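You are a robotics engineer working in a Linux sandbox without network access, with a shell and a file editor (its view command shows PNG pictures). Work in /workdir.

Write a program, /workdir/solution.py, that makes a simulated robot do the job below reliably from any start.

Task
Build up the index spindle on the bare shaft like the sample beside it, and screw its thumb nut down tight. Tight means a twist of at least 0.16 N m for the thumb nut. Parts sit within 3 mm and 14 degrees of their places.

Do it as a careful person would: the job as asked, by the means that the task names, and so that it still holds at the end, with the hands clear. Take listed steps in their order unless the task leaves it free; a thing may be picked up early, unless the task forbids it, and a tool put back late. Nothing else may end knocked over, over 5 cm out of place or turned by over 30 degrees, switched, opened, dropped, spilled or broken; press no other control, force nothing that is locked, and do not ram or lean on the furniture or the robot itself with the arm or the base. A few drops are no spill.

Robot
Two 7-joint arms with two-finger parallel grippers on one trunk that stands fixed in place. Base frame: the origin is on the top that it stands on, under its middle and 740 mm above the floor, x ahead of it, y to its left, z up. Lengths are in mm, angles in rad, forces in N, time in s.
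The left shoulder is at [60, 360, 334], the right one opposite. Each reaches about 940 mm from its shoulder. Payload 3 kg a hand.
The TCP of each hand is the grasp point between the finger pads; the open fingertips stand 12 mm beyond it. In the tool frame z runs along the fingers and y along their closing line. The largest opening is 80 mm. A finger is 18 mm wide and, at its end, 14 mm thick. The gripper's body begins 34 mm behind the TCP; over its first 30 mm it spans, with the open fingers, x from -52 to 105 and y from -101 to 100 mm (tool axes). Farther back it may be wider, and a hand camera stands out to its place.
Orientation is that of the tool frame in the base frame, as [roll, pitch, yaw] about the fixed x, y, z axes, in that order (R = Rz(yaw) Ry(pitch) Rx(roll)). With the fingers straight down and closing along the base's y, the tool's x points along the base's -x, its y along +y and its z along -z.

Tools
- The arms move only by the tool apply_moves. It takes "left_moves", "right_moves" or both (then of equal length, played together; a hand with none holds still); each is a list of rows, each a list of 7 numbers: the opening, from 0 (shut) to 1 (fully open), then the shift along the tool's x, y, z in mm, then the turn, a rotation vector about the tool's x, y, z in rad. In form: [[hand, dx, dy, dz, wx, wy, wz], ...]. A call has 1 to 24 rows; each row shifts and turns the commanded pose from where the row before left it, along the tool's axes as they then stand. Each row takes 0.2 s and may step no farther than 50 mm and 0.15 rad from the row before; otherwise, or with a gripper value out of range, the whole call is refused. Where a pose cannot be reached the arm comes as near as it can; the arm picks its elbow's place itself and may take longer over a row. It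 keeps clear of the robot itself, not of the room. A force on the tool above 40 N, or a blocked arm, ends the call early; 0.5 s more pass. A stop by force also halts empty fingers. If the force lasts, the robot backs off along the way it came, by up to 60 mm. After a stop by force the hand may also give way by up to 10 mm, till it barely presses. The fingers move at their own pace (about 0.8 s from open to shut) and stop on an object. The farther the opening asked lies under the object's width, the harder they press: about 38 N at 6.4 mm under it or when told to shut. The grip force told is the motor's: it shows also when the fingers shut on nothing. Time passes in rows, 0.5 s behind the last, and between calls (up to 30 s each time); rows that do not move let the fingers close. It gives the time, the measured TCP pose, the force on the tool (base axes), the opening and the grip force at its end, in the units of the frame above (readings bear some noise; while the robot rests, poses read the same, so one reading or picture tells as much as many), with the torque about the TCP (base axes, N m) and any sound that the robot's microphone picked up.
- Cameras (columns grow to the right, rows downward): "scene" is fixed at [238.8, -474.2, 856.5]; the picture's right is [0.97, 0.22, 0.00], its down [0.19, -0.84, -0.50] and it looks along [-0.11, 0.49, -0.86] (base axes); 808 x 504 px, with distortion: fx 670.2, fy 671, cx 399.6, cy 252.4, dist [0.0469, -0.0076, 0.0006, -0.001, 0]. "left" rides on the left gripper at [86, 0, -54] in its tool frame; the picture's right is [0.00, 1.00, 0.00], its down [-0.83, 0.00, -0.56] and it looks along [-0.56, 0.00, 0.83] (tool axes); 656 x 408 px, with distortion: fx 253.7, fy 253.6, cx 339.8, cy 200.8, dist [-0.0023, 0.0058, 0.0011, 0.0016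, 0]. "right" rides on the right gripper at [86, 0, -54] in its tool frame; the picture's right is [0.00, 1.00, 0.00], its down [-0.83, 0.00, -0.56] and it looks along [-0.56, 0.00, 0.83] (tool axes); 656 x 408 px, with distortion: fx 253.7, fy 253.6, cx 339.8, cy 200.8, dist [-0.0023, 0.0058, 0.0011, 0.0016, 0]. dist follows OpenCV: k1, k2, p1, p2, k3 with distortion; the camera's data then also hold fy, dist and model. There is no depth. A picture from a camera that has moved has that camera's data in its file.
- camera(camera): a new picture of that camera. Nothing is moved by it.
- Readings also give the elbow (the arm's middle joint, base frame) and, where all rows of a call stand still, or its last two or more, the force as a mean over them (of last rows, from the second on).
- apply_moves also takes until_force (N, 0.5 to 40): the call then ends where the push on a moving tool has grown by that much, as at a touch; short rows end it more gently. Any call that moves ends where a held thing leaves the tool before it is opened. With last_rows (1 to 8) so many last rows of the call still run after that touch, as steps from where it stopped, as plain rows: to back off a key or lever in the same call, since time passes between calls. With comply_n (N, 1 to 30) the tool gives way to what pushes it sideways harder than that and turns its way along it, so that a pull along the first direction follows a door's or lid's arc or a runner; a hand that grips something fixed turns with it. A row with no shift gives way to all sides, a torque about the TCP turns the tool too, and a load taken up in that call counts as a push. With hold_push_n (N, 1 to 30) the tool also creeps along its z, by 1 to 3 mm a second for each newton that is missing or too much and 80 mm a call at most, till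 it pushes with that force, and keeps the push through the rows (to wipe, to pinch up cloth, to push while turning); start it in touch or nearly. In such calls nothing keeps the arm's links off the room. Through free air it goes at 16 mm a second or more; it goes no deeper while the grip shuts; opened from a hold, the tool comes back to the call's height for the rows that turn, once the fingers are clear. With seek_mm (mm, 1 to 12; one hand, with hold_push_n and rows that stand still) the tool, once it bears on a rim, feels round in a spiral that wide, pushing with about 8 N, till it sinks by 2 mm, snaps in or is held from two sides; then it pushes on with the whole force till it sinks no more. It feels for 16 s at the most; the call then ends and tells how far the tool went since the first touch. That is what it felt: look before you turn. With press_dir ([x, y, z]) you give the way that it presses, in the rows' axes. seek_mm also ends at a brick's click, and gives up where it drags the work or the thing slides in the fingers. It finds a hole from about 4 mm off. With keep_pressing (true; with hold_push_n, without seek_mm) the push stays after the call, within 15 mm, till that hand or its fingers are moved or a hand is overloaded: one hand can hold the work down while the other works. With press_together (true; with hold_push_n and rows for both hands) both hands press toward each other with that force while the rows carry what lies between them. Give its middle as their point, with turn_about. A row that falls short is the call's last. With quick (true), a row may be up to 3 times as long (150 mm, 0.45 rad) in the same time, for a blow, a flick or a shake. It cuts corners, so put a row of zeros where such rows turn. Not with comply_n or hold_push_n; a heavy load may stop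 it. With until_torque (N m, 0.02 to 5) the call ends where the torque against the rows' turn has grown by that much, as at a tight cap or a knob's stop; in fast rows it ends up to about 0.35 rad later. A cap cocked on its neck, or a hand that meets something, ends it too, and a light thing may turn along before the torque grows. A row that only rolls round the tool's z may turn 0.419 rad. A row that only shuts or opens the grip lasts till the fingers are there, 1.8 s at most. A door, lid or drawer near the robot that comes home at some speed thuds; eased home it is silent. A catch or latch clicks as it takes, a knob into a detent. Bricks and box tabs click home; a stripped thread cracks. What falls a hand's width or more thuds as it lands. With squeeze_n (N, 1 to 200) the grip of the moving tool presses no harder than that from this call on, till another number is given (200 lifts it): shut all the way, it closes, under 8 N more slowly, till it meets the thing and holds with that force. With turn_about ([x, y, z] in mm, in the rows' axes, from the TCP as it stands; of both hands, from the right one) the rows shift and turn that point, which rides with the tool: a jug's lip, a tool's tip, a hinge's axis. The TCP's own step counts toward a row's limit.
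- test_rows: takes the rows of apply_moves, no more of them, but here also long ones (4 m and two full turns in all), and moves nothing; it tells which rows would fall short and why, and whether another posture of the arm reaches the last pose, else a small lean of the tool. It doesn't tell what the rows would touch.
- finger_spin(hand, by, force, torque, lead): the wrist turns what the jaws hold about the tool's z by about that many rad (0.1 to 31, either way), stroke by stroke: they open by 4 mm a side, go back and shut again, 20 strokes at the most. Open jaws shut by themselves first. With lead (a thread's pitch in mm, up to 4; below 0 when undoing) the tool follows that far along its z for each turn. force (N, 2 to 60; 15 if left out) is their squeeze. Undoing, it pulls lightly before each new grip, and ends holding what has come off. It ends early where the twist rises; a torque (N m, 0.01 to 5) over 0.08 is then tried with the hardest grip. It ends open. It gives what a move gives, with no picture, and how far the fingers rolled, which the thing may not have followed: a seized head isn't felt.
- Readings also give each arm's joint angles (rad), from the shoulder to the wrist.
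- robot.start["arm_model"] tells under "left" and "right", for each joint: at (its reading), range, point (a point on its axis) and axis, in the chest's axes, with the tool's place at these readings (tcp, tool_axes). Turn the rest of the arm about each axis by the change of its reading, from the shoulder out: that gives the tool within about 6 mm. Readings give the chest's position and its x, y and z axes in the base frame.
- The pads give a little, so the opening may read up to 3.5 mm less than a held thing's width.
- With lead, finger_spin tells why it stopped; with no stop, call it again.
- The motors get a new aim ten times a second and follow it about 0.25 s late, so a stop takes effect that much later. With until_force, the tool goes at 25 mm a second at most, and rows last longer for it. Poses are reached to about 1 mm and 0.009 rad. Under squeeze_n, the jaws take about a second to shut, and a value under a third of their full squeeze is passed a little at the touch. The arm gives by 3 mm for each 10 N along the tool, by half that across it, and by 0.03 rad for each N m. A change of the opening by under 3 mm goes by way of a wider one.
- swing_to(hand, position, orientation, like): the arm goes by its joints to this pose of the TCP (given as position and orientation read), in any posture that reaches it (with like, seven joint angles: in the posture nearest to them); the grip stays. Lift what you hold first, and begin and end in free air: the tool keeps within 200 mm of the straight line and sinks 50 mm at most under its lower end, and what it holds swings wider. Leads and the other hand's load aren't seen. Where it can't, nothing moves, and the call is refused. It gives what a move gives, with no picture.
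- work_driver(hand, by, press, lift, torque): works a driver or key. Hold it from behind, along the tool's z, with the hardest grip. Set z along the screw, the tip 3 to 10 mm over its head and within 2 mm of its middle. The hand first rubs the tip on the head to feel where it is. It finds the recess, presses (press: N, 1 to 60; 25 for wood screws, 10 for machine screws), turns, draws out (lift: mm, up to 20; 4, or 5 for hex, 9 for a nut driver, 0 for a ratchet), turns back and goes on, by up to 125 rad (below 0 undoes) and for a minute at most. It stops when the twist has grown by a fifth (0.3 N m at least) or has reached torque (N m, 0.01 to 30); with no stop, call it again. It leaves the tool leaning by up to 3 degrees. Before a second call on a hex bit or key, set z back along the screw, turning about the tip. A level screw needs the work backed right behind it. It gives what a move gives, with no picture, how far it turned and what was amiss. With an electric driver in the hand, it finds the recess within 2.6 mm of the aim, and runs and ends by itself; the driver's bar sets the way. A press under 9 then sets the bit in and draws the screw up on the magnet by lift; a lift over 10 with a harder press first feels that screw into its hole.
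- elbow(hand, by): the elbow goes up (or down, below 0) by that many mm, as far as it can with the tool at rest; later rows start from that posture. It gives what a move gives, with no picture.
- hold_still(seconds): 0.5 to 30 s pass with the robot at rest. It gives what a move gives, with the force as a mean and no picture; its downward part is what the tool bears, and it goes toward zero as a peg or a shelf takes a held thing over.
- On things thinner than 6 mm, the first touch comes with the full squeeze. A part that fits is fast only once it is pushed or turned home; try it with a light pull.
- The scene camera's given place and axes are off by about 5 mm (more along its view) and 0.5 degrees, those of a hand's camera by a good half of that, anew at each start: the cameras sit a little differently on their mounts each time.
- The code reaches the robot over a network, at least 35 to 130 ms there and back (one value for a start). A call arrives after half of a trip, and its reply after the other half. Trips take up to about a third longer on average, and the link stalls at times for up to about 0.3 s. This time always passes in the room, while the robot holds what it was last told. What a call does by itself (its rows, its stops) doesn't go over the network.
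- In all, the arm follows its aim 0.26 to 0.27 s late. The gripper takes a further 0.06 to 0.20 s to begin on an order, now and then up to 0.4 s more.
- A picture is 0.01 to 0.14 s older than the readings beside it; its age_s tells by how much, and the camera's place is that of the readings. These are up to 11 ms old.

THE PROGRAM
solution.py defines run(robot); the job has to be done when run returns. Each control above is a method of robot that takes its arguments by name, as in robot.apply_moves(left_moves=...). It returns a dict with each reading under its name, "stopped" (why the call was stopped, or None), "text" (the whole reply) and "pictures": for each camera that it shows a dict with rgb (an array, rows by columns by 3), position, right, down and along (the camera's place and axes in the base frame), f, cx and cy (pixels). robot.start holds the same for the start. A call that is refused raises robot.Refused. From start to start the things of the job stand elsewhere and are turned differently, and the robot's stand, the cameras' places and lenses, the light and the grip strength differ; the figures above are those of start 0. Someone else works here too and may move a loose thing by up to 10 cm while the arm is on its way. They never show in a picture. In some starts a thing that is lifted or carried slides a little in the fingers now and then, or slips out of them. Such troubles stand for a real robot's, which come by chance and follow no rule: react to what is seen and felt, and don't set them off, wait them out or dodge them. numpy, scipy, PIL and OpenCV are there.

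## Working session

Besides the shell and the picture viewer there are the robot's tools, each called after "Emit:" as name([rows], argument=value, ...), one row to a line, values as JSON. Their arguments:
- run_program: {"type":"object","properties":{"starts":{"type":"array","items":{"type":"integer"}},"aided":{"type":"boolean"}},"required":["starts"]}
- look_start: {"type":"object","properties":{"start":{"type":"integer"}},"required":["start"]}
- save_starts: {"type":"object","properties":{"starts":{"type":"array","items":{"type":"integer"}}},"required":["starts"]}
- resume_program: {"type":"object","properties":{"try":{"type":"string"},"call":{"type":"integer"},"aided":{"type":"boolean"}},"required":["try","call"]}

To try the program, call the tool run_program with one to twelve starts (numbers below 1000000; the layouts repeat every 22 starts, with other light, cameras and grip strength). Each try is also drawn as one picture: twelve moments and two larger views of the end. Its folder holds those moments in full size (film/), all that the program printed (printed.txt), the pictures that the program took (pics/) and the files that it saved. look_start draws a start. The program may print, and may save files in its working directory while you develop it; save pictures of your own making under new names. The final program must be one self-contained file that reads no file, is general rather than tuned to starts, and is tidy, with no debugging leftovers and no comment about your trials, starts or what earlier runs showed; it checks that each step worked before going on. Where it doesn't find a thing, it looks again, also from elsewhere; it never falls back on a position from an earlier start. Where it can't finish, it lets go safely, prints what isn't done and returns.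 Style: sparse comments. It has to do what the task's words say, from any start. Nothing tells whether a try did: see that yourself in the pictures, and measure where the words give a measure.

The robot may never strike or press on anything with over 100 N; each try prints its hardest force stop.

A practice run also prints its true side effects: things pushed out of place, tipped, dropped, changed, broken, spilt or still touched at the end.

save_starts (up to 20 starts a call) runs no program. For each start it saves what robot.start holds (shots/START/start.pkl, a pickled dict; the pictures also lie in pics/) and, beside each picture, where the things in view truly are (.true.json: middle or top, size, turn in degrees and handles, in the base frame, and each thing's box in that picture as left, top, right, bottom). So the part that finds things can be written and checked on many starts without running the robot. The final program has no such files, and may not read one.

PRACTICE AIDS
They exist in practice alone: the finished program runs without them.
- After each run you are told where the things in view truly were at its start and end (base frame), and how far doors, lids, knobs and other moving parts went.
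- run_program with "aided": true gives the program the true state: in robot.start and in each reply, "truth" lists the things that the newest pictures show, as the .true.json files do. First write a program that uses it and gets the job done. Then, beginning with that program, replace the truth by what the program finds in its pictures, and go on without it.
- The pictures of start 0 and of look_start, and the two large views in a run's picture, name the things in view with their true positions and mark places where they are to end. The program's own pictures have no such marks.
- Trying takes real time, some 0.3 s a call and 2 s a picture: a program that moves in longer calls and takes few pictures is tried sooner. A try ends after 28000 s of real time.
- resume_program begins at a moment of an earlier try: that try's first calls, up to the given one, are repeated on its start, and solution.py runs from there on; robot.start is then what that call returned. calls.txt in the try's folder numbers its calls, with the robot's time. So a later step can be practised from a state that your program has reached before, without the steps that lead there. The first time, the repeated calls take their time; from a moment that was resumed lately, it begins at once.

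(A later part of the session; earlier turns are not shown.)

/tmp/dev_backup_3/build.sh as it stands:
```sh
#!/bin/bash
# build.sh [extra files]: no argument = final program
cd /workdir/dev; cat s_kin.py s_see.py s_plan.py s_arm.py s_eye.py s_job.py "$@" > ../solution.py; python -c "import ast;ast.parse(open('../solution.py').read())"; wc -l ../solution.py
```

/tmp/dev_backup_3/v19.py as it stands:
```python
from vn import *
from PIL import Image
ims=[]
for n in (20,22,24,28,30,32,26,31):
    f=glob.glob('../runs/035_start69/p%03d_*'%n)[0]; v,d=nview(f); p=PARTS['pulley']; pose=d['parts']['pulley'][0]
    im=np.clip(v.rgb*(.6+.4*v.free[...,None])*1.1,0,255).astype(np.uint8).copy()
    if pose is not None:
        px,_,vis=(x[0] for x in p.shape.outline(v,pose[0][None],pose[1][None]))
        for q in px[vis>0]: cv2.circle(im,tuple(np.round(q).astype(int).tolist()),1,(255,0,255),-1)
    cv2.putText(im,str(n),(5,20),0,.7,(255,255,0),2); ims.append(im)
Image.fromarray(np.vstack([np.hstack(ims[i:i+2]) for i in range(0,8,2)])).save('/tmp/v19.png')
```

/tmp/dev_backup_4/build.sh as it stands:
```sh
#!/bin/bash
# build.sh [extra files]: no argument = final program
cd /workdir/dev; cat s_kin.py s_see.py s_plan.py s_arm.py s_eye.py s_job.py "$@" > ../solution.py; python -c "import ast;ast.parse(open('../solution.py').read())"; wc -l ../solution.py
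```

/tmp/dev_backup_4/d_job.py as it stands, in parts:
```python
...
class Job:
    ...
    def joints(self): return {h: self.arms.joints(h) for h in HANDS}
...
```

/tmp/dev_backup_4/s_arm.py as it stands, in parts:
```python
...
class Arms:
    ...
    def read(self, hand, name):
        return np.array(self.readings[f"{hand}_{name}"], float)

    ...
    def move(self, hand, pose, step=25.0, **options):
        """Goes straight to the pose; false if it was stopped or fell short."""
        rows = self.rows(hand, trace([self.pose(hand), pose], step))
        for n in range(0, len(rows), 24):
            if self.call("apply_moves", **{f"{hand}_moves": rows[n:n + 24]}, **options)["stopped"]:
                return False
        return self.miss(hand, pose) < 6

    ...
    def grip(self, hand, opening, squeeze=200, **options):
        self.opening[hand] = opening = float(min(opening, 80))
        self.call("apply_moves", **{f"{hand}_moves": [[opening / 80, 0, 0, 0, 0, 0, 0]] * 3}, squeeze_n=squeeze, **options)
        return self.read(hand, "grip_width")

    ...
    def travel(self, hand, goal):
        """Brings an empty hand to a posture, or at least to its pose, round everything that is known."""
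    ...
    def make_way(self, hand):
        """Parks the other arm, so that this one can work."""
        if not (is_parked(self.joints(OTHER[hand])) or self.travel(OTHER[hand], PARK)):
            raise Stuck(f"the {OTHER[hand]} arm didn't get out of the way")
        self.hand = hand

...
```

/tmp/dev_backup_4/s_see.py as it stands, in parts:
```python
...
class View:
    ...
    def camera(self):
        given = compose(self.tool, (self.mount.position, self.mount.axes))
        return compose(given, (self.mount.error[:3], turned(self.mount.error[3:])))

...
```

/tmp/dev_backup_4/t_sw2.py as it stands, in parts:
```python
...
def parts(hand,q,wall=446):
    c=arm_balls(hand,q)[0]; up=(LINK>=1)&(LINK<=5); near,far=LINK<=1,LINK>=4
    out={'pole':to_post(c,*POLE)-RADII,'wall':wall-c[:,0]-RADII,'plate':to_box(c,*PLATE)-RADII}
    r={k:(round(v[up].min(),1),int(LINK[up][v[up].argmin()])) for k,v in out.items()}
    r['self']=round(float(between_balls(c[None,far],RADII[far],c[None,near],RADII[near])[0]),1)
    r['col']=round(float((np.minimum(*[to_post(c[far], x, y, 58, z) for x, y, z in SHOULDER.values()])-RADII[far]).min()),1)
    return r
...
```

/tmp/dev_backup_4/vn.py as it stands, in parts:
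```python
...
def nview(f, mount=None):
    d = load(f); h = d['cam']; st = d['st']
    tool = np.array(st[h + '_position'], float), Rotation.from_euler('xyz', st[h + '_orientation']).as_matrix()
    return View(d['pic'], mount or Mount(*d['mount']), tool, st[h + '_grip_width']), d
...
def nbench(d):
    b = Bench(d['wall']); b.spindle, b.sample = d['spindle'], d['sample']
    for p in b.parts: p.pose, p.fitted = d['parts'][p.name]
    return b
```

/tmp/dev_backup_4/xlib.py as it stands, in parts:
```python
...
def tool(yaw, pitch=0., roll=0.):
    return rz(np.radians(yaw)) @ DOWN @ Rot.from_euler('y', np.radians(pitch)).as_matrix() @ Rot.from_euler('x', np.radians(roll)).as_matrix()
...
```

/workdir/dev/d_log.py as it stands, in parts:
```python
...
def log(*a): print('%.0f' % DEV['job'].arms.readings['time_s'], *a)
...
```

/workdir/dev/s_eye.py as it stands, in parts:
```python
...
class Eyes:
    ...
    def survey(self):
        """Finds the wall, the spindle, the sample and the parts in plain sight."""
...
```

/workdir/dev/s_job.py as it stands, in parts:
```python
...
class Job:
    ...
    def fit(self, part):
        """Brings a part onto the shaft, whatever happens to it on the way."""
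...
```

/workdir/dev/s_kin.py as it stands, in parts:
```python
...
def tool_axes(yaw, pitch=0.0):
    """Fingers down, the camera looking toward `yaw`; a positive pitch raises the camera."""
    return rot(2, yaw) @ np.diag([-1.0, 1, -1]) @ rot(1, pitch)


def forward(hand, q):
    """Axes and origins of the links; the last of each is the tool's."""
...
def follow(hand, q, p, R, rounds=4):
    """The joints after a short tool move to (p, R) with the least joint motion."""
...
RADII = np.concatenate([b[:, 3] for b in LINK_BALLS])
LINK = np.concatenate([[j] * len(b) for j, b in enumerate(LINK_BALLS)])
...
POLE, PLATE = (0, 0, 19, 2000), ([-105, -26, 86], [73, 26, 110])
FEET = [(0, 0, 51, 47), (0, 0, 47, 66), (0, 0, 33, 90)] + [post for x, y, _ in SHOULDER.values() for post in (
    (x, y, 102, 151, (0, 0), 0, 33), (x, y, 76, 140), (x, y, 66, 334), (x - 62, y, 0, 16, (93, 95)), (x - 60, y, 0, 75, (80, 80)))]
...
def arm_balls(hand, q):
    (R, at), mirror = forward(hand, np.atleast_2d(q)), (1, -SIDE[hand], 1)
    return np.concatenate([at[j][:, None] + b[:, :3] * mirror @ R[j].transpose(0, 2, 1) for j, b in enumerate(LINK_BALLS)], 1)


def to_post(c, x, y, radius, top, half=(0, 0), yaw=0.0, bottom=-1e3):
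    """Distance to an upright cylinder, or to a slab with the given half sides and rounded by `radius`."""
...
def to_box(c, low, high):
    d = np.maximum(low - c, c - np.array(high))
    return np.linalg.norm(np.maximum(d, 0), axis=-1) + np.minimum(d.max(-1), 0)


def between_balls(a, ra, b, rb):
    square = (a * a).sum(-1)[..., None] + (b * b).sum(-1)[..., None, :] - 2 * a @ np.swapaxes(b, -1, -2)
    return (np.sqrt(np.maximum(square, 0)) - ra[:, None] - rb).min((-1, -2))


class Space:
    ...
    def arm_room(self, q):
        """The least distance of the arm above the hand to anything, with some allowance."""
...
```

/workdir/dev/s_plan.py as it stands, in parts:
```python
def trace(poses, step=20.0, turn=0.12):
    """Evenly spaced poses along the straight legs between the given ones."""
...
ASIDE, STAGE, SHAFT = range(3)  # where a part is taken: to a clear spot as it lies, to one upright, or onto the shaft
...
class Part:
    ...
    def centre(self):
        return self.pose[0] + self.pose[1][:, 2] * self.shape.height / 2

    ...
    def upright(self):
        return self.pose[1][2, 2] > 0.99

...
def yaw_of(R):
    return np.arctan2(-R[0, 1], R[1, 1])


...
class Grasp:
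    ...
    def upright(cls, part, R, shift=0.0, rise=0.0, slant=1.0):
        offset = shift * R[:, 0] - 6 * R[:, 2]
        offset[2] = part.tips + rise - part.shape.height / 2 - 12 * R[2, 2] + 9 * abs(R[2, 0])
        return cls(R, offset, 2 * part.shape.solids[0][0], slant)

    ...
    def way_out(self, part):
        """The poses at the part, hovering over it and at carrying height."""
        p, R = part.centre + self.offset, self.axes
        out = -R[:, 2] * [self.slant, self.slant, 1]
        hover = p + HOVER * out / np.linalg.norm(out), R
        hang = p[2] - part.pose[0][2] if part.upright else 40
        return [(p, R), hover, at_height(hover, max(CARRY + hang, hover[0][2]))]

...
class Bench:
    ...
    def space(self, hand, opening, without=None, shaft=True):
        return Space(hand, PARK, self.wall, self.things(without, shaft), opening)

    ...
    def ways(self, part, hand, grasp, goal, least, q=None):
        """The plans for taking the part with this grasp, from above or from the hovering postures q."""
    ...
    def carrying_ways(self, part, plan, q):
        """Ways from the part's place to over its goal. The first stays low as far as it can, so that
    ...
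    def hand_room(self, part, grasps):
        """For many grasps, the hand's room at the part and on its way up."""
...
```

```bash
cd /workdir/runs; grep -n -B12 -A14 "stopped: .*force\|stopped: .*40" 037_start93/trace.txt | grep -v roll | cut -c1-260 | head -80; echo ....; awk '$1>440 && $1<500' 037_start93/trace.txt | cut -c1-260
```

```text
49-209.0 FITTED pulley [155.2  -0.4  34.9] t0 y180 err [ 0.2 -0.4 -1.1] y1 T0
50-209.0 plan disc [ 112.2 -130.9    0. ] t0 y-161 err [ 0.2 -1.9  0. ] y44 T0 left m18 p0.00 Grasp direct 1s
51-217.1 look 21 approach left [ 111.2 -130.6   66. ]
52-217.1    rec disc 1.14 [ 106. -224.    0.] t0 y145 err [ 0. -0.  0.] y1 T0
53-217.1   notice disc True [ 106. -224.    0.] t0 y145 err [ 0. -0.  0.] y1 T0
54-217.1 plan disc [ 106. -224.    0.] t0 y145 err [ 0. -0.  0.] y1 T0 left m20 p-0.45 Grasp stage 10s
55-241.4 look 22 approach left [ 125.8 -207.7   63.2]
56-241.4    rec disc 0.79 [ 105.6 -223.9    0. ] t0 y145 err [-0.4  0.1  0. ] y1 T0
57-241.4   notice disc True [ 105.6 -223.9    0. ] t0 y145 err [-0.4  0.1  0. ] y1 T0
58-241.4  way [[118.0, -214.0, 46.0], [200.0, -107.0, 48.0], [200.0, -107.0, 145.0], [282.0, 0.0, 145.0]]
59-250.1  take [ 105.8 -225.    -0. ] t0 y145 err [-0.2  0.  -0. ] y1 T0 w 22.8
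60-262.1    carry True {'until_force': 10} [281.    1.3  31.5] short [-0.6  1.3  0.3] F [ 0.6  1.  -0.8] [0.01, -0.01, 0.0]
61:262.1 apply_moves stopped: stopped in row 11 (left hand): the force on the tool changed by as much as was asked; the commanded pose now lies on the row's line, as far along as the tool got sound: None
62-265.1    carry False {'until_force': 4} [281.2  -2.4  19.1] short [-0.4 -2.4  1.4] F [ 0.3  0.8 -0.3] [0.02, 0.02, 0.01]
63-269.2 look 23 set_down left [286.8  20.3  64.5]
64-269.2    rec disc 0.76 [280.4  -4.6   0. ] t0 y-180 err [-0.6 -0.6  0. ] y0 T0
65-269.2   notice disc True [280.4  -4.6   0. ] t0 y-180 err [-0.6 -0.6  0. ] y0 T0
66-269.2  set down disc [280.4  -4.6   0. ] t0 y-180 err [-0.6 -0.6  0. ] y0 T0
67-269.2 plan disc [280.4  -4.6   0. ] t0 y-180 err [-0.6 -0.6  0. ] y0 T0 left m15 p0.00 Grasp direct 6s
68-282.7 look 24 approach left [279.5  -3.4  66.2]
69-282.7    rec disc 1.04 [280.7  -4.2   0. ] t0 y-180 err [-0.3 -0.2  0. ] y0 T0
70-282.7   notice disc True [280.7  -4.2   0. ] t0 y-180 err [-0.3 -0.2  0. ] y0 T0
71-282.7  way [[281.0, -4.0, 46.0], [245.0, -3.0, 46.0], [245.0, -3.0, 142.0], [155.0, -0.0, 142.0]]
72-292.1 look 25 take left [282.6  -4.8  16.4]
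73-292.1  take [282.4  -5.2   0. ] t0 y-180 err [ 0.4 -0.2  0. ] y0 T0 w 23.3
74-298.9 look 26 deliver left [154.6   0.1 143.2]
75-298.9   in hand [154.3  -0.3 126.8] t0 y-179 err [ 0.3 -0.3 -0.2] y1 T0
--
104-401.0 look 33 inspect left [152.4  -1.7 156.3]
105-401.0   spindle True 3 [154.7, 0.09] 180.4 [155.0, 0.0, 56.0] -90.0
106-401.0   on shaft spacer True [154.7   0.1  69.1] t0 y-178 err [-0.3  0.1 -7.9] y-0 T180 0.45
107-401.0 FITTED spacer [154.7   0.1  69.1] t0 y-178 err [-0.3  0.1 -7.9] y-0 T180
108-401.0 plan flag [  3.9 185.2   0. ] t0 y45 err [ 0.3 -0.5  0. ] y-0 T0 right m12 p0.74 Grasp stage 62s
109-468.5 look 34 approach right [  5.5 184.3  69.7]
110-468.5    rec flag 0.89 [  3.3 185.1   0. ] t0 y45 err [-0.3 -0.6  0. ] y0 T0
111-468.5    rec flag 0.00 [-61.3 387.4  18. ] t149 y39 err [-64.9 201.8  18. ] y-6 T0
112-468.5    rec flag 0.00 [-59.9 280.2  24.5] t62 y-141 err [-63.5  94.5  24.5] y174 T0
113-468.5   notice flag True [  3.3 185.1   0. ] t0 y45 err [-0.3 -0.6  0. ] y0 T0
114-468.5  way [[4.0, 184.0, 49.0], [281.0, 80.0, 49.0]]
115-480.4  take [  2.3 184.9  -0.1] t0 y45 err [-0.3  0.1 -0.1] y-1 T0 w 22.9
116:481.5 apply_moves stopped: stopped in row 15 (right hand): the force on the tool passed its limit at 40 N (the readings are from after the stop); the commanded pose is now the measured one sound: None
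117-485.0    carry False {} [238.7  96.3  52.4] short [-42.6  16.3   3. ] F [1.  0.6 0.4] [0.02, 0.02, 0.02]
118-489.6    carry True {'until_force': 10} [  2.2 185.1  30.9] short [-1.8  1.  -0.5] F [ 0.   0.3 -0.4] [0.03, 0.0, -0.01]
119:489.6 apply_moves stopped: stopped in row 11 (right hand): the force on the tool changed by as much as was asked; the commanded pose now lies on the row's line, as far along as the tool got sound: None
120-492.6    carry False {'until_force': 4} [  4.4 185.6  19.2] short [0.4 1.5 1.3] F [-0.2  0.2  0.3] [0.02, -0.01, 0.02]
121-496.6 look 35 set_down right [ 24.7 158.3  56.4]
122-496.6    rec flag 0.91 [  4. 186.   0.] t0 y46 err [-0.6  0.3  0. ] y0 T0
123-496.6    rec flag 0.00 [ 10.9 260.8  23.9] t60 y-98 err [ 6.3 75.  23.9] y-144 T0
124-496.6    rec flag 0.00 [-40.2 276.3  23.6] t58 y-82 err [-44.7  90.5  23.6] y-128 T0
125-496.6   notice flag True [  4. 186.   0.] t0 y46 err [-0.6  0.3  0. ] y0 T0
126-496.6  set down flag [  4. 186.   0.] t0 y46 err [-0.6  0.3  0. ] y0 T0
127-496.6 plan flag [  4. 186.   0.] t0 y46 err [-0.6  0.3  0. ] y0 T0 right m8 p0.13 Grasp stage 58s
128-541.3 look 36 approach right [  8.  195.4  67.2]
129-541.3    rec flag 0.90 [  4.3 185.6   0. ] t0 y46 err [-0.3 -0.1  0. ] y0 T0
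130-541.3   notice flag True [  4.3 185.6   0. ] t0 y46 err [-0.3 -0.1  0. ] y0 T0
131-541.3  way [[6.0, 192.0, 47.0], [321.0, 40.0, 48.0]]
132-550.9  take [  3.1 185.3   0.3] t0 y46 err [-0.4 -0.6  0.3] y-1 T0 w 23.2
133-557.5    carry True {'until_force': 10} [321.9  39.7  29. ] short [ 0.6 -0.3 -0.5] F [ 0.  -0.5  0.3] [-0.03, -0.03, -0.01]
--
165-687.2 plan thumb nut [  29.1 -165.2    0. ] t0 y-123 err [-0.9 -0.2  0. ] y0 T0 left m15 p0.25 Grasp direct 4s
166-702.6 look 45 approach left [  38.  -175.8   66.2]
167-702.6    rec thumb nut 0.98 [  30.2 -164.4    0. ] t0 y-85 err [0.2 0.6 0. ] y0 T0
168-702.6    rec thumb nut 0.00 [ -74.2 -348.2   10.2] t61 y122 err [-104.2 -183.2   10.2] y0 T0
169-702.6    rec thumb nut 0.00 [ -73.7 -340.2   10.5] t62 y-73 err [-103.7 -175.2   10.5] y-0 T0
170-702.6   notice thumb nut True [  30.2 -164.4    0. ] t0 y-85 err [0.2 0.6 0. ] y0 T0
171-702.6  way [[36.0, -171.0, 46.0], [80.0, -109.0, 46.0], [80.0, -109.0, 143.0], [156.0, -1.0, 143.0]]
172-713.8 look 46 take left [  31.1 -166.1   16.1]
173-713.8  take [  29.9 -164.7    0. ] t0 y-85 err [-0.1  0.3  0. ] y0 T0 w 27.4
174-721.4 look 47 deliver left [157.5  -1.9 142.7]
175-721.4   in hand [156.3  -0.5 126.6] t0 y-86 err [-0.7  0.5 -0.4] y0 T0
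176-721.4   spindle True 3 [154.8, -0.06] 180.4 [155.0, 0.0, 56.0] -90.0
177:723.7 apply_moves stopped: stopped in row 9 (left hand): the force on the tool changed by as much as was asked; the commanded pose now lies on the row's line, as far along as the tool got sound: None
178-726.4    carry False {'until_force': 8} [156.2  -1.2 121.3] short [0.2 0.3 0.7] F [-0.1  1.4  0.2] [0.04, 0.01, 0.0]
179-731.7 look 48 inspect left [159.5  -6.9 157.5]
180-731.7   spindle True 3 [155.13, -0.28] 180.4 [155.0, 0.0, 56.0] -90.0
181-731.7   on shaft thumb nut True [155.1  -0.3 104.4] t0 y-179 err [ 0.1 -0.3 -0.6] y0 T0 0.96
182-731.7 FITTED thumb nut [155.1  -0.3 104.4] t0 y-179 err [ 0.1 -0.3 -0.6] y0 T0
....
468.5 look 34 approach right [  5.5 184.3  69.7]
468.5    rec flag 0.89 [  3.3 185.1   0. ] t0 y45 err [-0.3 -0.6  0. ] y0 T0
468.5    rec flag 0.00 [-61.3 387.4  18. ] t149 y39 err [-64.9 201.8  18. ] y-6 T0
468.5    rec flag 0.00 [-59.9 280.2  24.5] t62 y-141 err [-63.5  94.5  24.5] y174 T0
468.5   notice flag True [  3.3 185.1   0. ] t0 y45 err [-0.3 -0.6  0. ] y0 T0
468.5  way [[4.0, 184.0, 49.0], [281.0, 80.0, 49.0]]
480.4  take [  2.3 184.9  -0.1] t0 y45 err [-0.3  0.1 -0.1] y-1 T0 w 22.9
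481.5 apply_moves stopped: stopped in row 15 (right hand): the force on the tool passed its limit at 40 N (the readings are from after the stop); the commanded pose is now the measured one sound: None
485.0    carry False {} [238.7  96.3  52.4] short [-42.6  16.3   3. ] F [1.  0.6 0.4] [0.02, 0.02, 0.02]
489.6    carry True {'until_force': 10} [  2.2 185.1  30.9] short [-1.8  1.  -0.5] F [ 0.   0.3 -0.4] [0.03, 0.0, -0.01]
489.6 apply_moves stopped: stopped in row 11 (right hand): the force on the tool changed by as much as was asked; the commanded pose now lies on the row's line, as far along as the tool got sound: None
492.6    carry False {'until_force': 4} [  4.4 185.6  19.2] short [0.4 1.5 1.3] F [-0.2  0.2  0.3] [0.02, -0.01, 0.02]
496.6 look 35 set_down right [ 24.7 158.3  56.4]
496.6    rec flag 0.91 [  4. 186.   0.] t0 y46 err [-0.6  0.3  0. ] y0 T0
496.6    rec flag 0.00 [ 10.9 260.8  23.9] t60 y-98 err [ 6.3 75.  23.9] y-144 T0
496.6    rec flag 0.00 [-40.2 276.3  23.6] t58 y-82 err [-44.7  90.5  23.6] y-128 T0
496.6   notice flag True [  4. 186.   0.] t0 y46 err [-0.6  0.3  0. ] y0 T0
496.6  set down flag [  4. 186.   0.] t0 y46 err [-0.6  0.3  0. ] y0 T0
496.6 plan flag [  4. 186.   0.] t0 y46 err [-0.6  0.3  0. ] y0 T0 right m8 p0.13 Grasp stage 58s
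```

```bash
cd /workdir/runs; awk '$1>50 && $1<130' 037_start80/trace.txt | cut -c1-220; awk '$1>245 && $1<262' 037_start80/trace.txt | cut -c1-420;  awk '$1>680 && $1<698' 037_start94/trace.txt | cut -c1-420; ls 037_start88 | grep pulley; cat ../dev/v19.py
```

```text
92.7 look 10 approach right [ 59.8 139.7  66.2]
92.7    rec pulley 0.94 [ 23.4 137.3   6.5] t20 y-55 err [-12.6  -2.7   6.5] y-27 T0
92.7    rec pulley 0.00 [ 73.5 266.7   0. ] t0 y-69 err [ 37.5 126.7   0. ] y-41 T0
92.7   notice pulley True [ 23.4 137.3   6.5] t20 y-55 err [-12.6  -2.7   6.5] y-27 T0
92.7 plan pulley [ 23.4 137.3   6.5] t20 y-55 err [-12.6  -2.7   6.5] y-27 T0 right m12 p0.57 Grasp stage 20s
126.9 look 11 approach right [ 50.1 139.9  66.1]
126.9    rec pulley 1.16 [ 35.4 140.5   0. ] t0 y-28 err [-0.6  0.5  0. ] y0 T0
126.9    rec pulley 0.00 [-47.5 276.1  14.1] t47 y75 err [-83.5 136.1  14.1] y103 T0
126.9    rec pulley 0.00 [ 83.8 279.9  17.6] t67 y-85 err [ 47.8 139.9  17.6] y-57 T0
126.9   notice pulley True [ 35.4 140.5   0. ] t0 y-28 err [-0.6  0.5  0. ] y0 T0
126.9 plan pulley [ 35.4 140.5   0. ] t0 y-28 err [-0.6  0.5  0. ] y0 T0 right m20 p0.50 Grasp stage 24s
260.2 look 17 approach right [153.1 234.1  62.8]
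260.2   notice pulley True [144.2 275.8   0. ] t0 y-75 err [ 0.2 -0.2  0. ] y3 T0
260.2 TEST right hand would fall short: row 2 (row 2: the arm would meet the robot's body; short by 5.0 mm and 0.0 rad; another posture of the arm reaches the last pose)
260.2  way None
260.2 plan pulley [144.2 275.8   0. ] t0 y-75 err [ 0.2 -0.2  0. ] y3 T0 left m10 p0.98 Grasp stage 16s
696.1 look 41 approach left [  55.2 -192.3   69.3]
696.1    rec thumb nut 0.95 [  54.  -191.5    0. ] t0 y-111 err [-0.   0.5  0. ] y-0 T0
696.1    rec thumb nut 0.00 [ -63.1 -292.4   17.5] t108 y-68 err [-117.1 -100.4   17.5] y-0 T0
696.1   notice thumb nut True [  54.  -191.5   -0. ] t0 y-58 err [-0.   0.5 -0. ] y-0 T0
696.1 TEST left hand would fall short: row 2 (row 2: the arm would meet the robot's body; short by 52.0 mm and 0.0 rad; another posture of the arm reaches the last pose)
696.1  way None
696.1 plan thumb nut [  54.  -191.5   -0. ] t0 y-58 err [-0.   0.5 -0. ] y-0 T0 left m9 p0.00 Grasp stage 17s
p010_pulley_calibrate.pkl
p011_pulley_calibrate.pkl
p012_pulley_calibrate.pkl
p013_pulley_calibrate.pkl
p014_pulley_approach.pkl
p015_pulley_set_down.pkl
p016_pulley_approach.pkl
p017_pulley_take.pkl
p018_pulley_find.pkl
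p019_pulley_approach.pkl
p020_pulley_take.pkl
p021_pulley_find.pkl
p022_pulley_find.pkl
p023_pulley_find.pkl
p024_pulley_approach.pkl
p025_pulley_take.pkl
p026_pulley_deliver.pkl
p027_pulley_inspect.pkl
from vn import *
from PIL import Image
ims=[]
for n,m in ((17,18),(18,19),(19,19),(20,21)):
    f=glob.glob('../runs/036_start86/p%03d_*'%n)[0]; v,d=nview(f); p=PARTS['pulley']; pose=load(glob.glob('../runs/036_start86/p%03d_*'%m)[0])['parts']['pulley'][0]
    im=np.clip(v.rgb*(.6+.4*v.free[...,None])*1.1,0,255).astype(np.uint8).copy()
    for po in (pose,d['parts']['pulley'][0]):
      if po is not None:
        px,_,vis=(x[0] for x in p.shape.outline(v,po[0][None],po[1][None]))
        for q in px[vis>0]: cv2.circle(im,tuple(np.round(q).astype(int).tolist()),0,(255,0,255),-1)
    cv2.putText(im,str(n),(5,20),0,.7,(255,255,0),2); ims.append(im)
Image.fromarray(np.vstack([np.hstack(ims[i:i+2]) for i in range(0,4,2)])).save('/tmp/v19.png')
```

```bash
cd /workdir/runs/037_start93; awk '$2>465 && $2<492' calls.txt | cut -c1-400 | head -20; grep -n " 48[0-9]\.[0-9]\| 47[0-9]\.[0-9]" calls.txt | cut -c1-500 | head -20; ls film
```

```text
232 465.9 s swing_to
233 467.4 s apply_moves
234 468.5 s hold_still
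235 468.6 s camera
236 474.5 s test_rows
237 475.3 s apply_moves
238 476.4 s apply_moves
239 478.8 s apply_moves
240 480.4 s apply_moves
241 481.5 s apply_moves
242 485.0 s apply_moves
243 488.2 s apply_moves
244 489.6 s apply_moves
236:236 474.5 s test_rows
237:237 475.3 s apply_moves
238:238 476.4 s apply_moves
239:239 478.8 s apply_moves
240:240 480.4 s apply_moves
241:241 481.5 s apply_moves
242:242 485.0 s apply_moves
243:243 488.2 s apply_moves
244:244 489.6 s apply_moves
00_0s.png
01_25s.png
02_89s.png
03_121s.png
04_151s.png
05_216s.png
06_278s.png
07_388s.png
08_528s.png
09_653s.png
10_893s.png
11_941s.png
```

```bash
cd /workdir/dev; export OMP_NUM_THREADS=1; cat > t_hit.py <<'EOF'
from vn import *
np.set_printoptions(suppress=True, precision=2, linewidth=200)
v, d = nview('../runs/037_start93/p034_flag_approach.pkl'); b = nbench(d); p = b.parts[3]; q = np.array(d['st']['right_joint angles']); R = v.tool[1]
print(v.tool[0], yaw_of(R), np.arcsin(R[2, 0]), q, b.wall)
g = Grasp.upright(p, tool_axes(yaw_of(R), np.arcsin(R[2, 0])), slant=0); g.offset[:2] = np.array([4, 184]) - p.centre[:2]
W = list(b.ways(p, 'right', g, STAGE, 6, q[None])); plan = max(W, key=lambda w: w.merit); print([(w.merit.round(1), w.over[0].round(), round(yaw_of(w.over[1]), 2)) for w in W])
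way = next(b.carrying_ways(p, plan, q)); print([w[0] for w in way]); sp = b.space('right', g.opening, p); at, hover, up = g.way_out(p); j = q
for pose in trace([hover, at, *way]):
    j = follow('right', j, *pose); c = arm_balls('right', j)[0]; rooms = {}
    for n, post in enumerate(FEET + sp.things + [POLE]):
        r = to_post(c, *post) - RADII; r[LINK < 2] = 999; k = r.argmin(); rooms[str(np.round(post[:4]))] = (round(r[k]), int(LINK[k]))
    r = b.wall - c[:, 0] - RADII; rooms['wall'] = (round(r.min()), int(LINK[r.argmin()])); r = to_box(c, *PLATE) - RADII; rooms['plate'] = (round(r.min()), int(LINK[r.argmin()]))
    print(pose[0].round(), '%.2f' % yaw_of(pose[1]), j, 'hand %.0f arm %.0f' % (sp.hand_room(*pose), sp.arm_room(j)[0]), sorted(rooms.items(), key=lambda x: x[1])[:2])
EOF
python t_hit.py
```

```text
[  5.5 184.3  69.7] -0.9485152224967821 0.7430000000000001 [0.98 0.59 0.68 2.17 2.27 0.14 0.18] 448.0
[(np.float64(9.9), array([281.,  80., 145.]), np.float64(-1.65))]
[array([  4.  , 184.  ,  49.43]), array([281.35,  80.  ,  49.43])]
[  4. 184.  69.] -0.95 [0.99 0.59 0.67 2.17 2.28 0.15 0.17] hand 31 arm 17 [('[   0    0   19 2000]', (25, 3)), ('[ 60. 360. 102. 151.]', (36, 6))]
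[  4. 184.  53.] -0.95 [1.03 0.62 0.62 2.15 2.31 0.17 0.12] hand 31 arm 19 [('[   0    0   19 2000]', (27, 3)), ('[ 60. 360. 102. 151.]', (36, 6))]
[  4. 184.  36.] -0.95 [1.07 0.65 0.58 2.13 2.34 0.2  0.08] hand 31 arm 22 [('[   0    0   19 2000]', (30, 3)), ('[ 0  0 47 66]', (32, 6))]
[  4. 184.  19.] -0.95 [1.1  0.69 0.54 2.11 2.36 0.22 0.05] hand 18 arm 16 [('plate', (24, 5)), ('[ 0  0 51 47]', (29, 6))]
[  4. 184.  34.] -0.95 [1.07 0.66 0.57 2.13 2.34 0.2  0.08] hand 31 arm 22 [('[   0    0   19 2000]', (30, 3)), ('[ 0  0 47 66]', (31, 6))]
[  4. 184.  49.] -0.95 [1.04 0.63 0.61 2.15 2.32 0.18 0.11] hand 31 arm 19 [('[   0    0   19 2000]', (27, 3)), ('[ 0  0 47 66]', (36, 6))]
[ 22. 177.  49.] -1.00 [1.02 0.6  0.59 2.18 2.36 0.2  0.1 ] hand 37 arm 27 [('[ 0  0 47 66]', (29, 6)), ('[   0    0   19 2000]', (35, 3))]
[ 41. 170.  49.] -1.04 [1.01 0.58 0.57 2.21 2.39 0.22 0.09] hand 32 arm 32 [('[ 0  0 47 66]', (24, 6)), ('[ 0  0 33 90]', (29, 6))]
[ 59. 163.  49.] -1.09 [0.99 0.55 0.55 2.23 2.41 0.24 0.09] hand 28 arm 34 [('[ 0  0 47 66]', (21, 6)), ('[ 0  0 33 90]', (26, 6))]
[ 78. 156.  49.] -1.14 [0.97 0.53 0.53 2.26 2.44 0.26 0.08] hand 24 arm 28 [('[ 0  0 47 66]', (20, 6)), ('[ 0  0 33 90]', (25, 6))]
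[ 96. 149.  49.] -1.18 [0.95 0.52 0.51 2.28 2.46 0.28 0.08] hand 19 arm 22 [('plate', (21, 6)), ('[ 0  0 47 66]', (22, 6))]
[115. 142.  49.] -1.23 [0.92 0.5  0.49 2.3  2.48 0.29 0.08] hand 15 arm 18 [('[155.   0.   6. 112.]', (17, 6)), ('plate', (17, 6))]
[133. 135.  49.] -1.28 [0.9  0.49 0.47 2.32 2.49 0.31 0.08] hand 11 arm 17 [('[155.   0.   6. 112.]', (10, 6)), ('plate', (13, 6))]
[152. 129.  49.] -1.32 [0.88 0.48 0.45 2.33 2.5  0.32 0.08] hand 10 arm 19 [('[155.   0.   6. 112.]', (7, 6)), ('plate', (13, 6))]
[170. 122.  49.] -1.37 [0.86 0.47 0.44 2.34 2.51 0.33 0.08] hand 9 arm 23 [('[155.   0.   6. 112.]', (9, 6)), ('[155.   0.  28.  58.]', (15, 6))]
[189. 115.  49.] -1.42 [0.84 0.46 0.42 2.35 2.52 0.34 0.09] hand 14 arm 30 [('[155.   0.   6. 112.]', (15, 6)), ('[155.   0.  28.  58.]', (17, 6))]
[207. 108.  49.] -1.46 [0.82 0.45 0.4  2.36 2.53 0.34 0.09] hand 15 arm 38 [('[155.   0.  28.  58.]', (15, 6)), ('[155.   0.  11.  84.]', (15, 6))]
[226. 101.  49.] -1.51 [0.8  0.45 0.38 2.36 2.54 0.35 0.1 ] hand 10 arm 48 [('[155.   0.  11.  84.]', (9, 6)), ('[155.   0.   6. 112.]', (12, 6))]
[244.  94.  49.] -1.56 [0.78 0.44 0.37 2.36 2.54 0.35 0.11] hand 10 arm 59 [('[155.   0.  11.  84.]', (9, 6)), ('[155.   0.   6. 112.]', (12, 6))]
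[263.  87.  49.] -1.60 [0.76 0.44 0.35 2.36 2.55 0.36 0.12] hand 14 arm 59 [('[155.   0.  11.  84.]', (14, 6)), ('[155.   0.  28.  58.]', (15, 6))]
[281.  80.  49.] -1.65 [0.74 0.44 0.33 2.36 2.55 0.36 0.12] hand 23 arm 45 [('[155.   0.  28.  58.]', (21, 6)), ('[155.   0.  11.  84.]', (23, 6))]
```

```bash
cd /workdir/dev; export OMP_NUM_THREADS=1; cat >> t_hit.py <<'EOF'
print(b.sample, np.array(forward('right', j)[1]).round())
S = [t for t in sp.things if abs(t[1] - 260) < 60]
for k in range(len(c)):
    if LINK[k] >= 3: print(LINK[k], c[k].round(), RADII[k], round(min(to_post(c[k], *t) for t in S) - RADII[k]))
o = arm_balls('left', np.array(d['st']['left_joint angles']))[0]; print(d['st']['left_joint angles'], between_balls(c, RADII, o, RADII))
EOF
python t_hit.py | tail -42; grep -h "spindle True" ../runs/037_start93/trace.txt | cut -c1-100
```

```text
[115. 142.  49.] -1.23 [0.92 0.5  0.49 2.3  2.48 0.29 0.08] hand 15 arm 18 [('[155.   0.   6. 112.]', (17, 6)), ('plate', (17, 6))]
[133. 135.  49.] -1.28 [0.9  0.49 0.47 2.32 2.49 0.31 0.08] hand 11 arm 17 [('[155.   0.   6. 112.]', (10, 6)), ('plate', (13, 6))]
[152. 129.  49.] -1.32 [0.88 0.48 0.45 2.33 2.5  0.32 0.08] hand 10 arm 19 [('[155.   0.   6. 112.]', (7, 6)), ('plate', (13, 6))]
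[170. 122.  49.] -1.37 [0.86 0.47 0.44 2.34 2.51 0.33 0.08] hand 9 arm 23 [('[155.   0.   6. 112.]', (9, 6)), ('[155.   0.  28.  58.]', (15, 6))]
[189. 115.  49.] -1.42 [0.84 0.46 0.42 2.35 2.52 0.34 0.09] hand 14 arm 30 [('[155.   0.   6. 112.]', (15, 6)), ('[155.   0.  28.  58.]', (17, 6))]
[207. 108.  49.] -1.46 [0.82 0.45 0.4  2.36 2.53 0.34 0.09] hand 15 arm 38 [('[155.   0.  28.  58.]', (15, 6)), ('[155.   0.  11.  84.]', (15, 6))]
[226. 101.  49.] -1.51 [0.8  0.45 0.38 2.36 2.54 0.35 0.1 ] hand 10 arm 48 [('[155.   0.  11.  84.]', (9, 6)), ('[155.   0.   6. 112.]', (12, 6))]
[244.  94.  49.] -1.56 [0.78 0.44 0.37 2.36 2.54 0.35 0.11] hand 10 arm 59 [('[155.   0.  11.  84.]', (9, 6)), ('[155.   0.   6. 112.]', (12, 6))]
[263.  87.  49.] -1.60 [0.76 0.44 0.35 2.36 2.55 0.36 0.12] hand 14 arm 59 [('[155.   0.  11.  84.]', (14, 6)), ('[155.   0.  28.  58.]', (15, 6))]
[281.  80.  49.] -1.65 [0.74 0.44 0.33 2.36 2.55 0.36 0.12] hand 23 arm 45 [('[155.   0.  28.  58.]', (21, 6)), ('[155.   0.  11.  84.]', (23, 6))]
[254.9  259.97   3.14] [[  60. -360.  334.]
 [  60. -360.  334.]
 [ 194. -203.  587.]
 [ 194. -203.  587.]
 [ 265.    5.  261.]
 [ 270.  -60.  202.]
 [ 281.   80.   49.]]
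3 [ 253. -164.  558.] 57.0 545
3 [ 244. -105.  533.] 57.0 487
3 [247. -88. 491.] 57.0 444
3 [250. -71. 450.] 57.0 402
4 [293. -54. 412.] 45.0 377
4 [328. -37. 373.] 35.0 353
4 [345. -18. 328.] 34.0 314
4 [342.   6. 267.] 53.0 241
4 [280.   6. 262.] 52.0 229
5 [269. -83. 228.] 50.0 296
5 [267. -37. 243.] 50.0 258
5 [257.   5. 260.] 50.0 229
5 [272. -43. 183.] 48.0 244
6 [274. -11. 149.] 46.0 206
6 [232.  25. 179.] 26.0 202
6 [322.  18. 179.] 26.0 213
6 [276.  12.  71.] 22.0 181
6 [283. 104. 159.] 20.0 127
6 [281.  75.  55.] 30.0 108
6 [206.  42.  97.] 34.0 149
6 [242.  39.  97.] 34.0 151
6 [278.  36.  97.] 34.0 154
6 [314.  33.  97.] 34.0 157
6 [350.  31.  97.] 34.0 166
[-1.403, 0.099, -0.171, 1.752, 0.016, 1.6, -0.014] 258.7841480358229
193.8   spindle True 3 [155.18, -0.0] 180.5 [155.0, 0.0, 56.0] -90.0
209.0   spindle True 3 [155.19, -0.4] 180.5 [155.0, 0.0, 56.0] -90.0
298.9   spindle True 3 [154.74, -0.07] 180.4 [155.0, 0.0, 56.0] -90.0
314.0   spindle True 3 [154.76, 0.23] 180.5 [155.0, 0.0, 56.0] -90.0
386.3   spindle True 3 [154.51, 0.23] 180.5 [155.0, 0.0, 56.0] -90.0
401.0   spindle True 3 [154.7, 0.09] 180.4 [155.0, 0.0, 56.0] -90.0
673.7   spindle True 2 [155.34, -0.0] 180.5 [155.0, 0.0, 56.0] -90.0
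687.2   spindle True 2 [155.5, 0.04] 180.5 [155.0, 0.0, 56.0] -90.0
721.4   spindle True 3 [154.8, -0.06] 180.4 [155.0, 0.0, 56.0] -90.0
731.7   spindle True 3 [155.13, -0.28] 180.4 [155.0, 0.0, 56.0] -90.0
911.7   spindle True 3 [154.55, -0.06] 180.1 [155.0, 0.0, 56.0] -90.0
936.0   spindle True 3 [154.88, -0.17] 180.1 [155.0, 0.0, 56.0] -90.0
```

View /workdir/runs/037_start93/film.png

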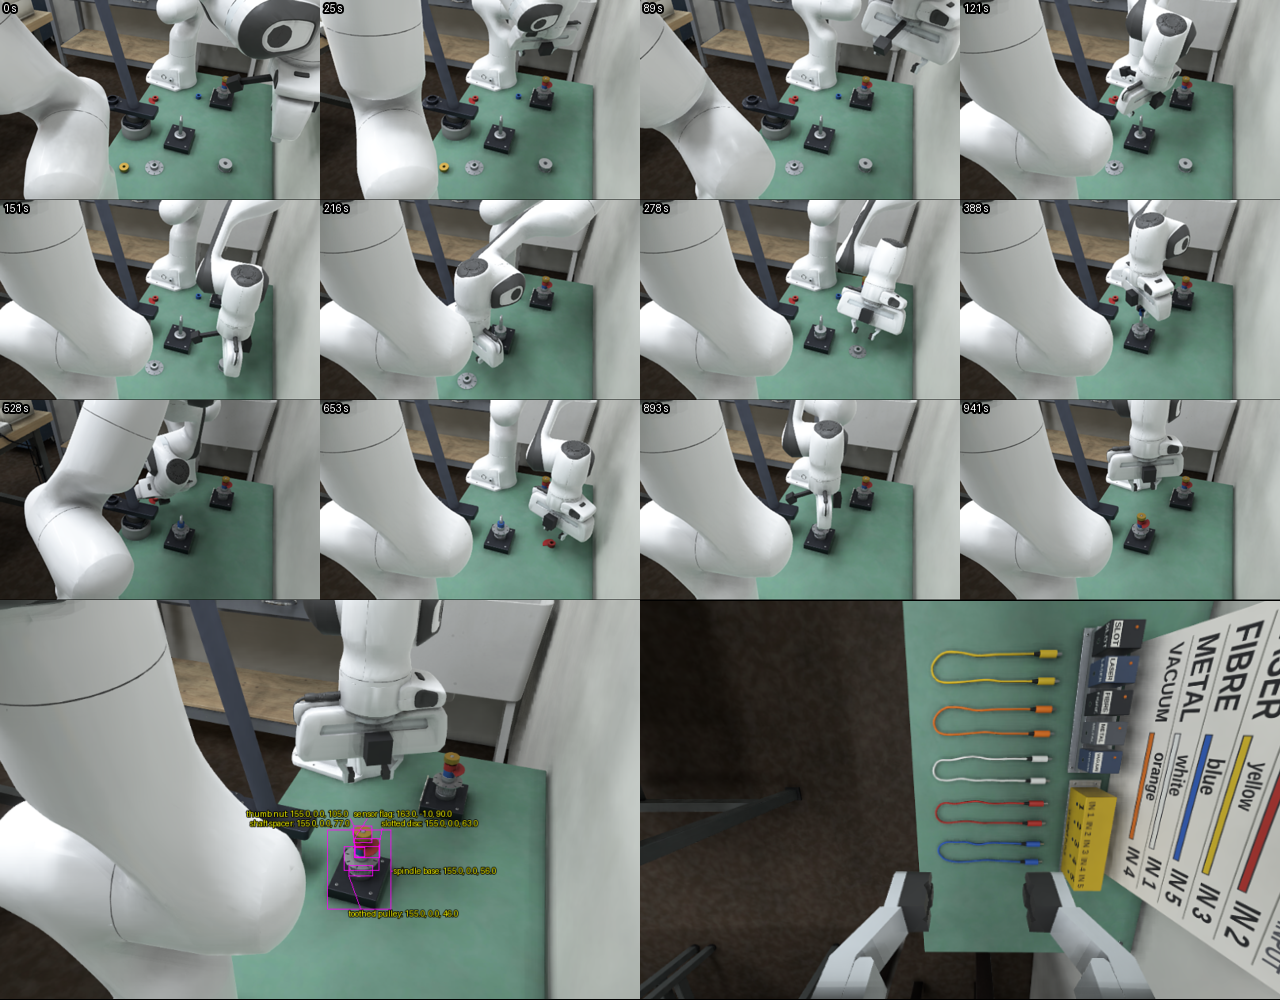

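```bash
cd /workdir/dev; cat > e16.py <<'EOF'


def build(self):
    arms, b = self.arms, self.bench
    self.eyes.survey()
    for part in b.parts[:3]: self.fit(part)
    q = np.array([0.98, 0.59, 0.68, 2.17, 2.27, 0.14, 0.18]); R = tool_axes(-0.9485, 0.743)
    arms.make_way('right'); arms.grip('right', 23)
    up = np.array([4., 184, 145]), R
    for p_ in trace([(np.array([5.5, 184.3, 69.7]), R), up]): q = follow('right', q, *p_)
    log('travel', arms.travel('right', q)); arms.move('right', (np.array([4., 184, 69]), R)); log(arms.joints('right').round(2).tolist())
    a, e = (np.array([4., 184, 49]), R), (np.array([281., 80, 49]), tool_axes(-1.6485, 0.743))
    arms.move('right', a)
    for n, pose in enumerate(trace([a, e], 10)[1:]):
        ok = arms.move('right', pose, 10, until_force=5)
        log(ok, arms.pose('right')[0], arms.joints('right').round(2).tolist(), arms.read('right', 'ft_force'), arms.read('right', 'torque').round(2).tolist())
        if not ok or n in (14, 18, 23, 25): arms.robot.camera(camera='scene')
    log('back', arms.move('right', a, 20))
    log('fast', arms.move('right', e, 20), arms.pose('right')[0], arms.readings['stopped']); arms.robot.camera(camera='scene')
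Job.build = build
EOF
./build.sh d_log.py e16.py
```

```text
1886 ../solution.py
```

Emit:
run_program(starts=[93], aided=true)

```text
start 93: the program ran to its end; ended at 677 s after 367 calls; force stops 0; side effects: none; picture: runs/038_start93/film.png
truly, at the start (base frame, mm): toothed pulley middle [310.0, -59.0, 10.0], turned 65.0 degrees; slotted disc middle [112.0, -129.0, 7.0], turned -115.0 degrees; shaft spacer middle [162.0, 255.0, 7.0], turned 71.0 degrees; sensor flag middle [-2.0, 180.0, 7.0], turned 135.0 degrees; thumb nut middle [30.0, -165.0, 7.0], turned -174.0 degrees; spindle base middle [155.0, 0.0, 56.0], turned -90.0 degrees
truly, at the end (base frame, mm): toothed pulley middle [155.0, 0.0, 46.0], turned 90.0 degrees; slotted disc middle [155.0, 0.0, 63.0], turned -90.0 degrees; shaft spacer middle [155.0, 0.0, 77.0], turned 150.0 degrees; sensor flag middle [-2.0, 180.0, 7.0], turned 135.0 degrees; thumb nut middle [30.0, -165.0, 7.0], turned -174.0 degrees; spindle base middle [155.0, 0.0, 56.0], turned -90.0 degrees
0.99, 0.52, 0.49, 2.28, 2.44, 0.28, 0.1] [-0.1  0.   0.2] [0.01, 0.0, -0.01]
642 True [ 95.6 150.4  48.2] [0.97, 0.52, 0.48, 2.28, 2.44, 0.29, 0.11] [ 0.1 -0.6 -0.1] [-0.02, 0.02, -0.01]
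643 True [106.1 146.   50. ] [0.96, 0.5, 0.48, 2.29, 2.45, 0.29, 0.11] [ 0.3  0.3 -0.1] [-0.05, 0.01, 0.01]
644 True [114.7 141.7  48.4] [0.95, 0.5, 0.46, 2.3, 2.46, 0.3, 0.1] [ 1.2 -0.3  0.4] [0.01, 0.01, 0.03]
645 True [123.7 139.9  49.6] [0.96, 0.48, 0.44, 2.31, 2.49, 0.31, 0.09] [-0.4  0.5  0.2] [0.03, 0.01, -0.01]
646 True [133.9 135.3  49. ] [0.93, 0.48, 0.45, 2.32, 2.47, 0.31, 0.11] [0.3 0.2 0. ] [-0.03, 0.0, 0.02]
647 True [142.1 131.4  48.8] [0.92, 0.48, 0.44, 2.33, 2.48, 0.33, 0.1] [-0.1 -0.6  0. ] [-0.01, 0.03, 0.0]
648 True [150.9 129.2  48.7] [0.92, 0.47, 0.42, 2.33, 2.5, 0.32, 0.1] [ 0.7 -0.1  0. ] [-0.04, 0.0, 0.01]
649 True [162.2 124.4  49.9] [0.9, 0.46, 0.42, 2.34, 2.48, 0.33, 0.12] [-0.1 -0.6 -1.8] [-0.02, 0.03, -0.01]
650 True [169.7 121.5  48.5] [0.9, 0.46, 0.4, 2.34, 2.52, 0.34, 0.09] [ 0.  -0.3 -0.1] [-0.03, 0.02, 0.01]
651 True [178.9 118.6  48.6] [0.88, 0.46, 0.4, 2.35, 2.5, 0.34, 0.12] [0.1 0.2 0.8] [-0.05, 0.01, 0.04]
652 True [190.6 114.1  49. ] [0.87, 0.45, 0.39, 2.35, 2.51, 0.34, 0.11] [-0.2  0.6 -0.1] [-0.08, 0.02, -0.03]
654 False [193.6 113.5  49.4] [0.87, 0.45, 0.38, 2.35, 2.52, 0.35, 0.11] [-0.3  0.   1.1] [0.01, -0.01, 0.02]
655 False [194.4 113.2  49.4] [0.87, 0.45, 0.38, 2.36, 2.53, 0.35, 0.11] [0.  0.8 0. ] [-0.01, 0.03, 0.02]
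656 False [204.2 109.   50.4] [0.86, 0.44, 0.37, 2.36, 2.54, 0.34, 0.12] [-0.3  0.7  0.3] [-0.01, -0.01, 0.02]
658 False [205.2 109.1  50.3] [0.87, 0.44, 0.36, 2.36, 2.55, 0.34, 0.11] [-0.7  1.8  0.9] [-0.1, 0.0, -0.07]
659 False [205.7 108.7  50. ] [0.87, 0.44, 0.36, 2.36, 2.55, 0.34, 0.11] [0.8 0.7 0. ] [-0.02, 0.01, -0.02]
660 False [209.8 107.   50.2] [0.87, 0.44, 0.35, 2.35, 2.57, 0.34, 0.11] [-2.   0.3  2.8] [-0.29, 0.04, -0.19]
661 False [212.4 106.3  50.7] [0.86, 0.44, 0.35, 2.36, 2.57, 0.35, 0.11] [-0.5  0.9  1.5] [-0.15, 0.04, -0.13]
662 False [213.1 106.3  50.6] [0.86, 0.44, 0.35, 2.36, 2.58, 0.35, 0.11] [0.1 2.2 1.8] [-0.18, 0.05, -0.13]
664 False [213.7 106.1  49.7] [0.87, 0.44, 0.35, 2.36, 2.59, 0.35, 0.1] [-0.6  0.7  1.2] [-0.25, 0.0, -0.09]
665 False [215.1 105.5  50.2] [0.87, 0.44, 0.34, 2.36, 2.61, 0.35, 0.09] [0.8 1.6 0.7] [-0.2, 0.11, -0.05]
668 back True
672 fast True [281.2  81.9  49.2] None
Not done: the flag isn't on the shaft, the thumb nut isn't on the shaft, the thumb nut isn't tight.
```

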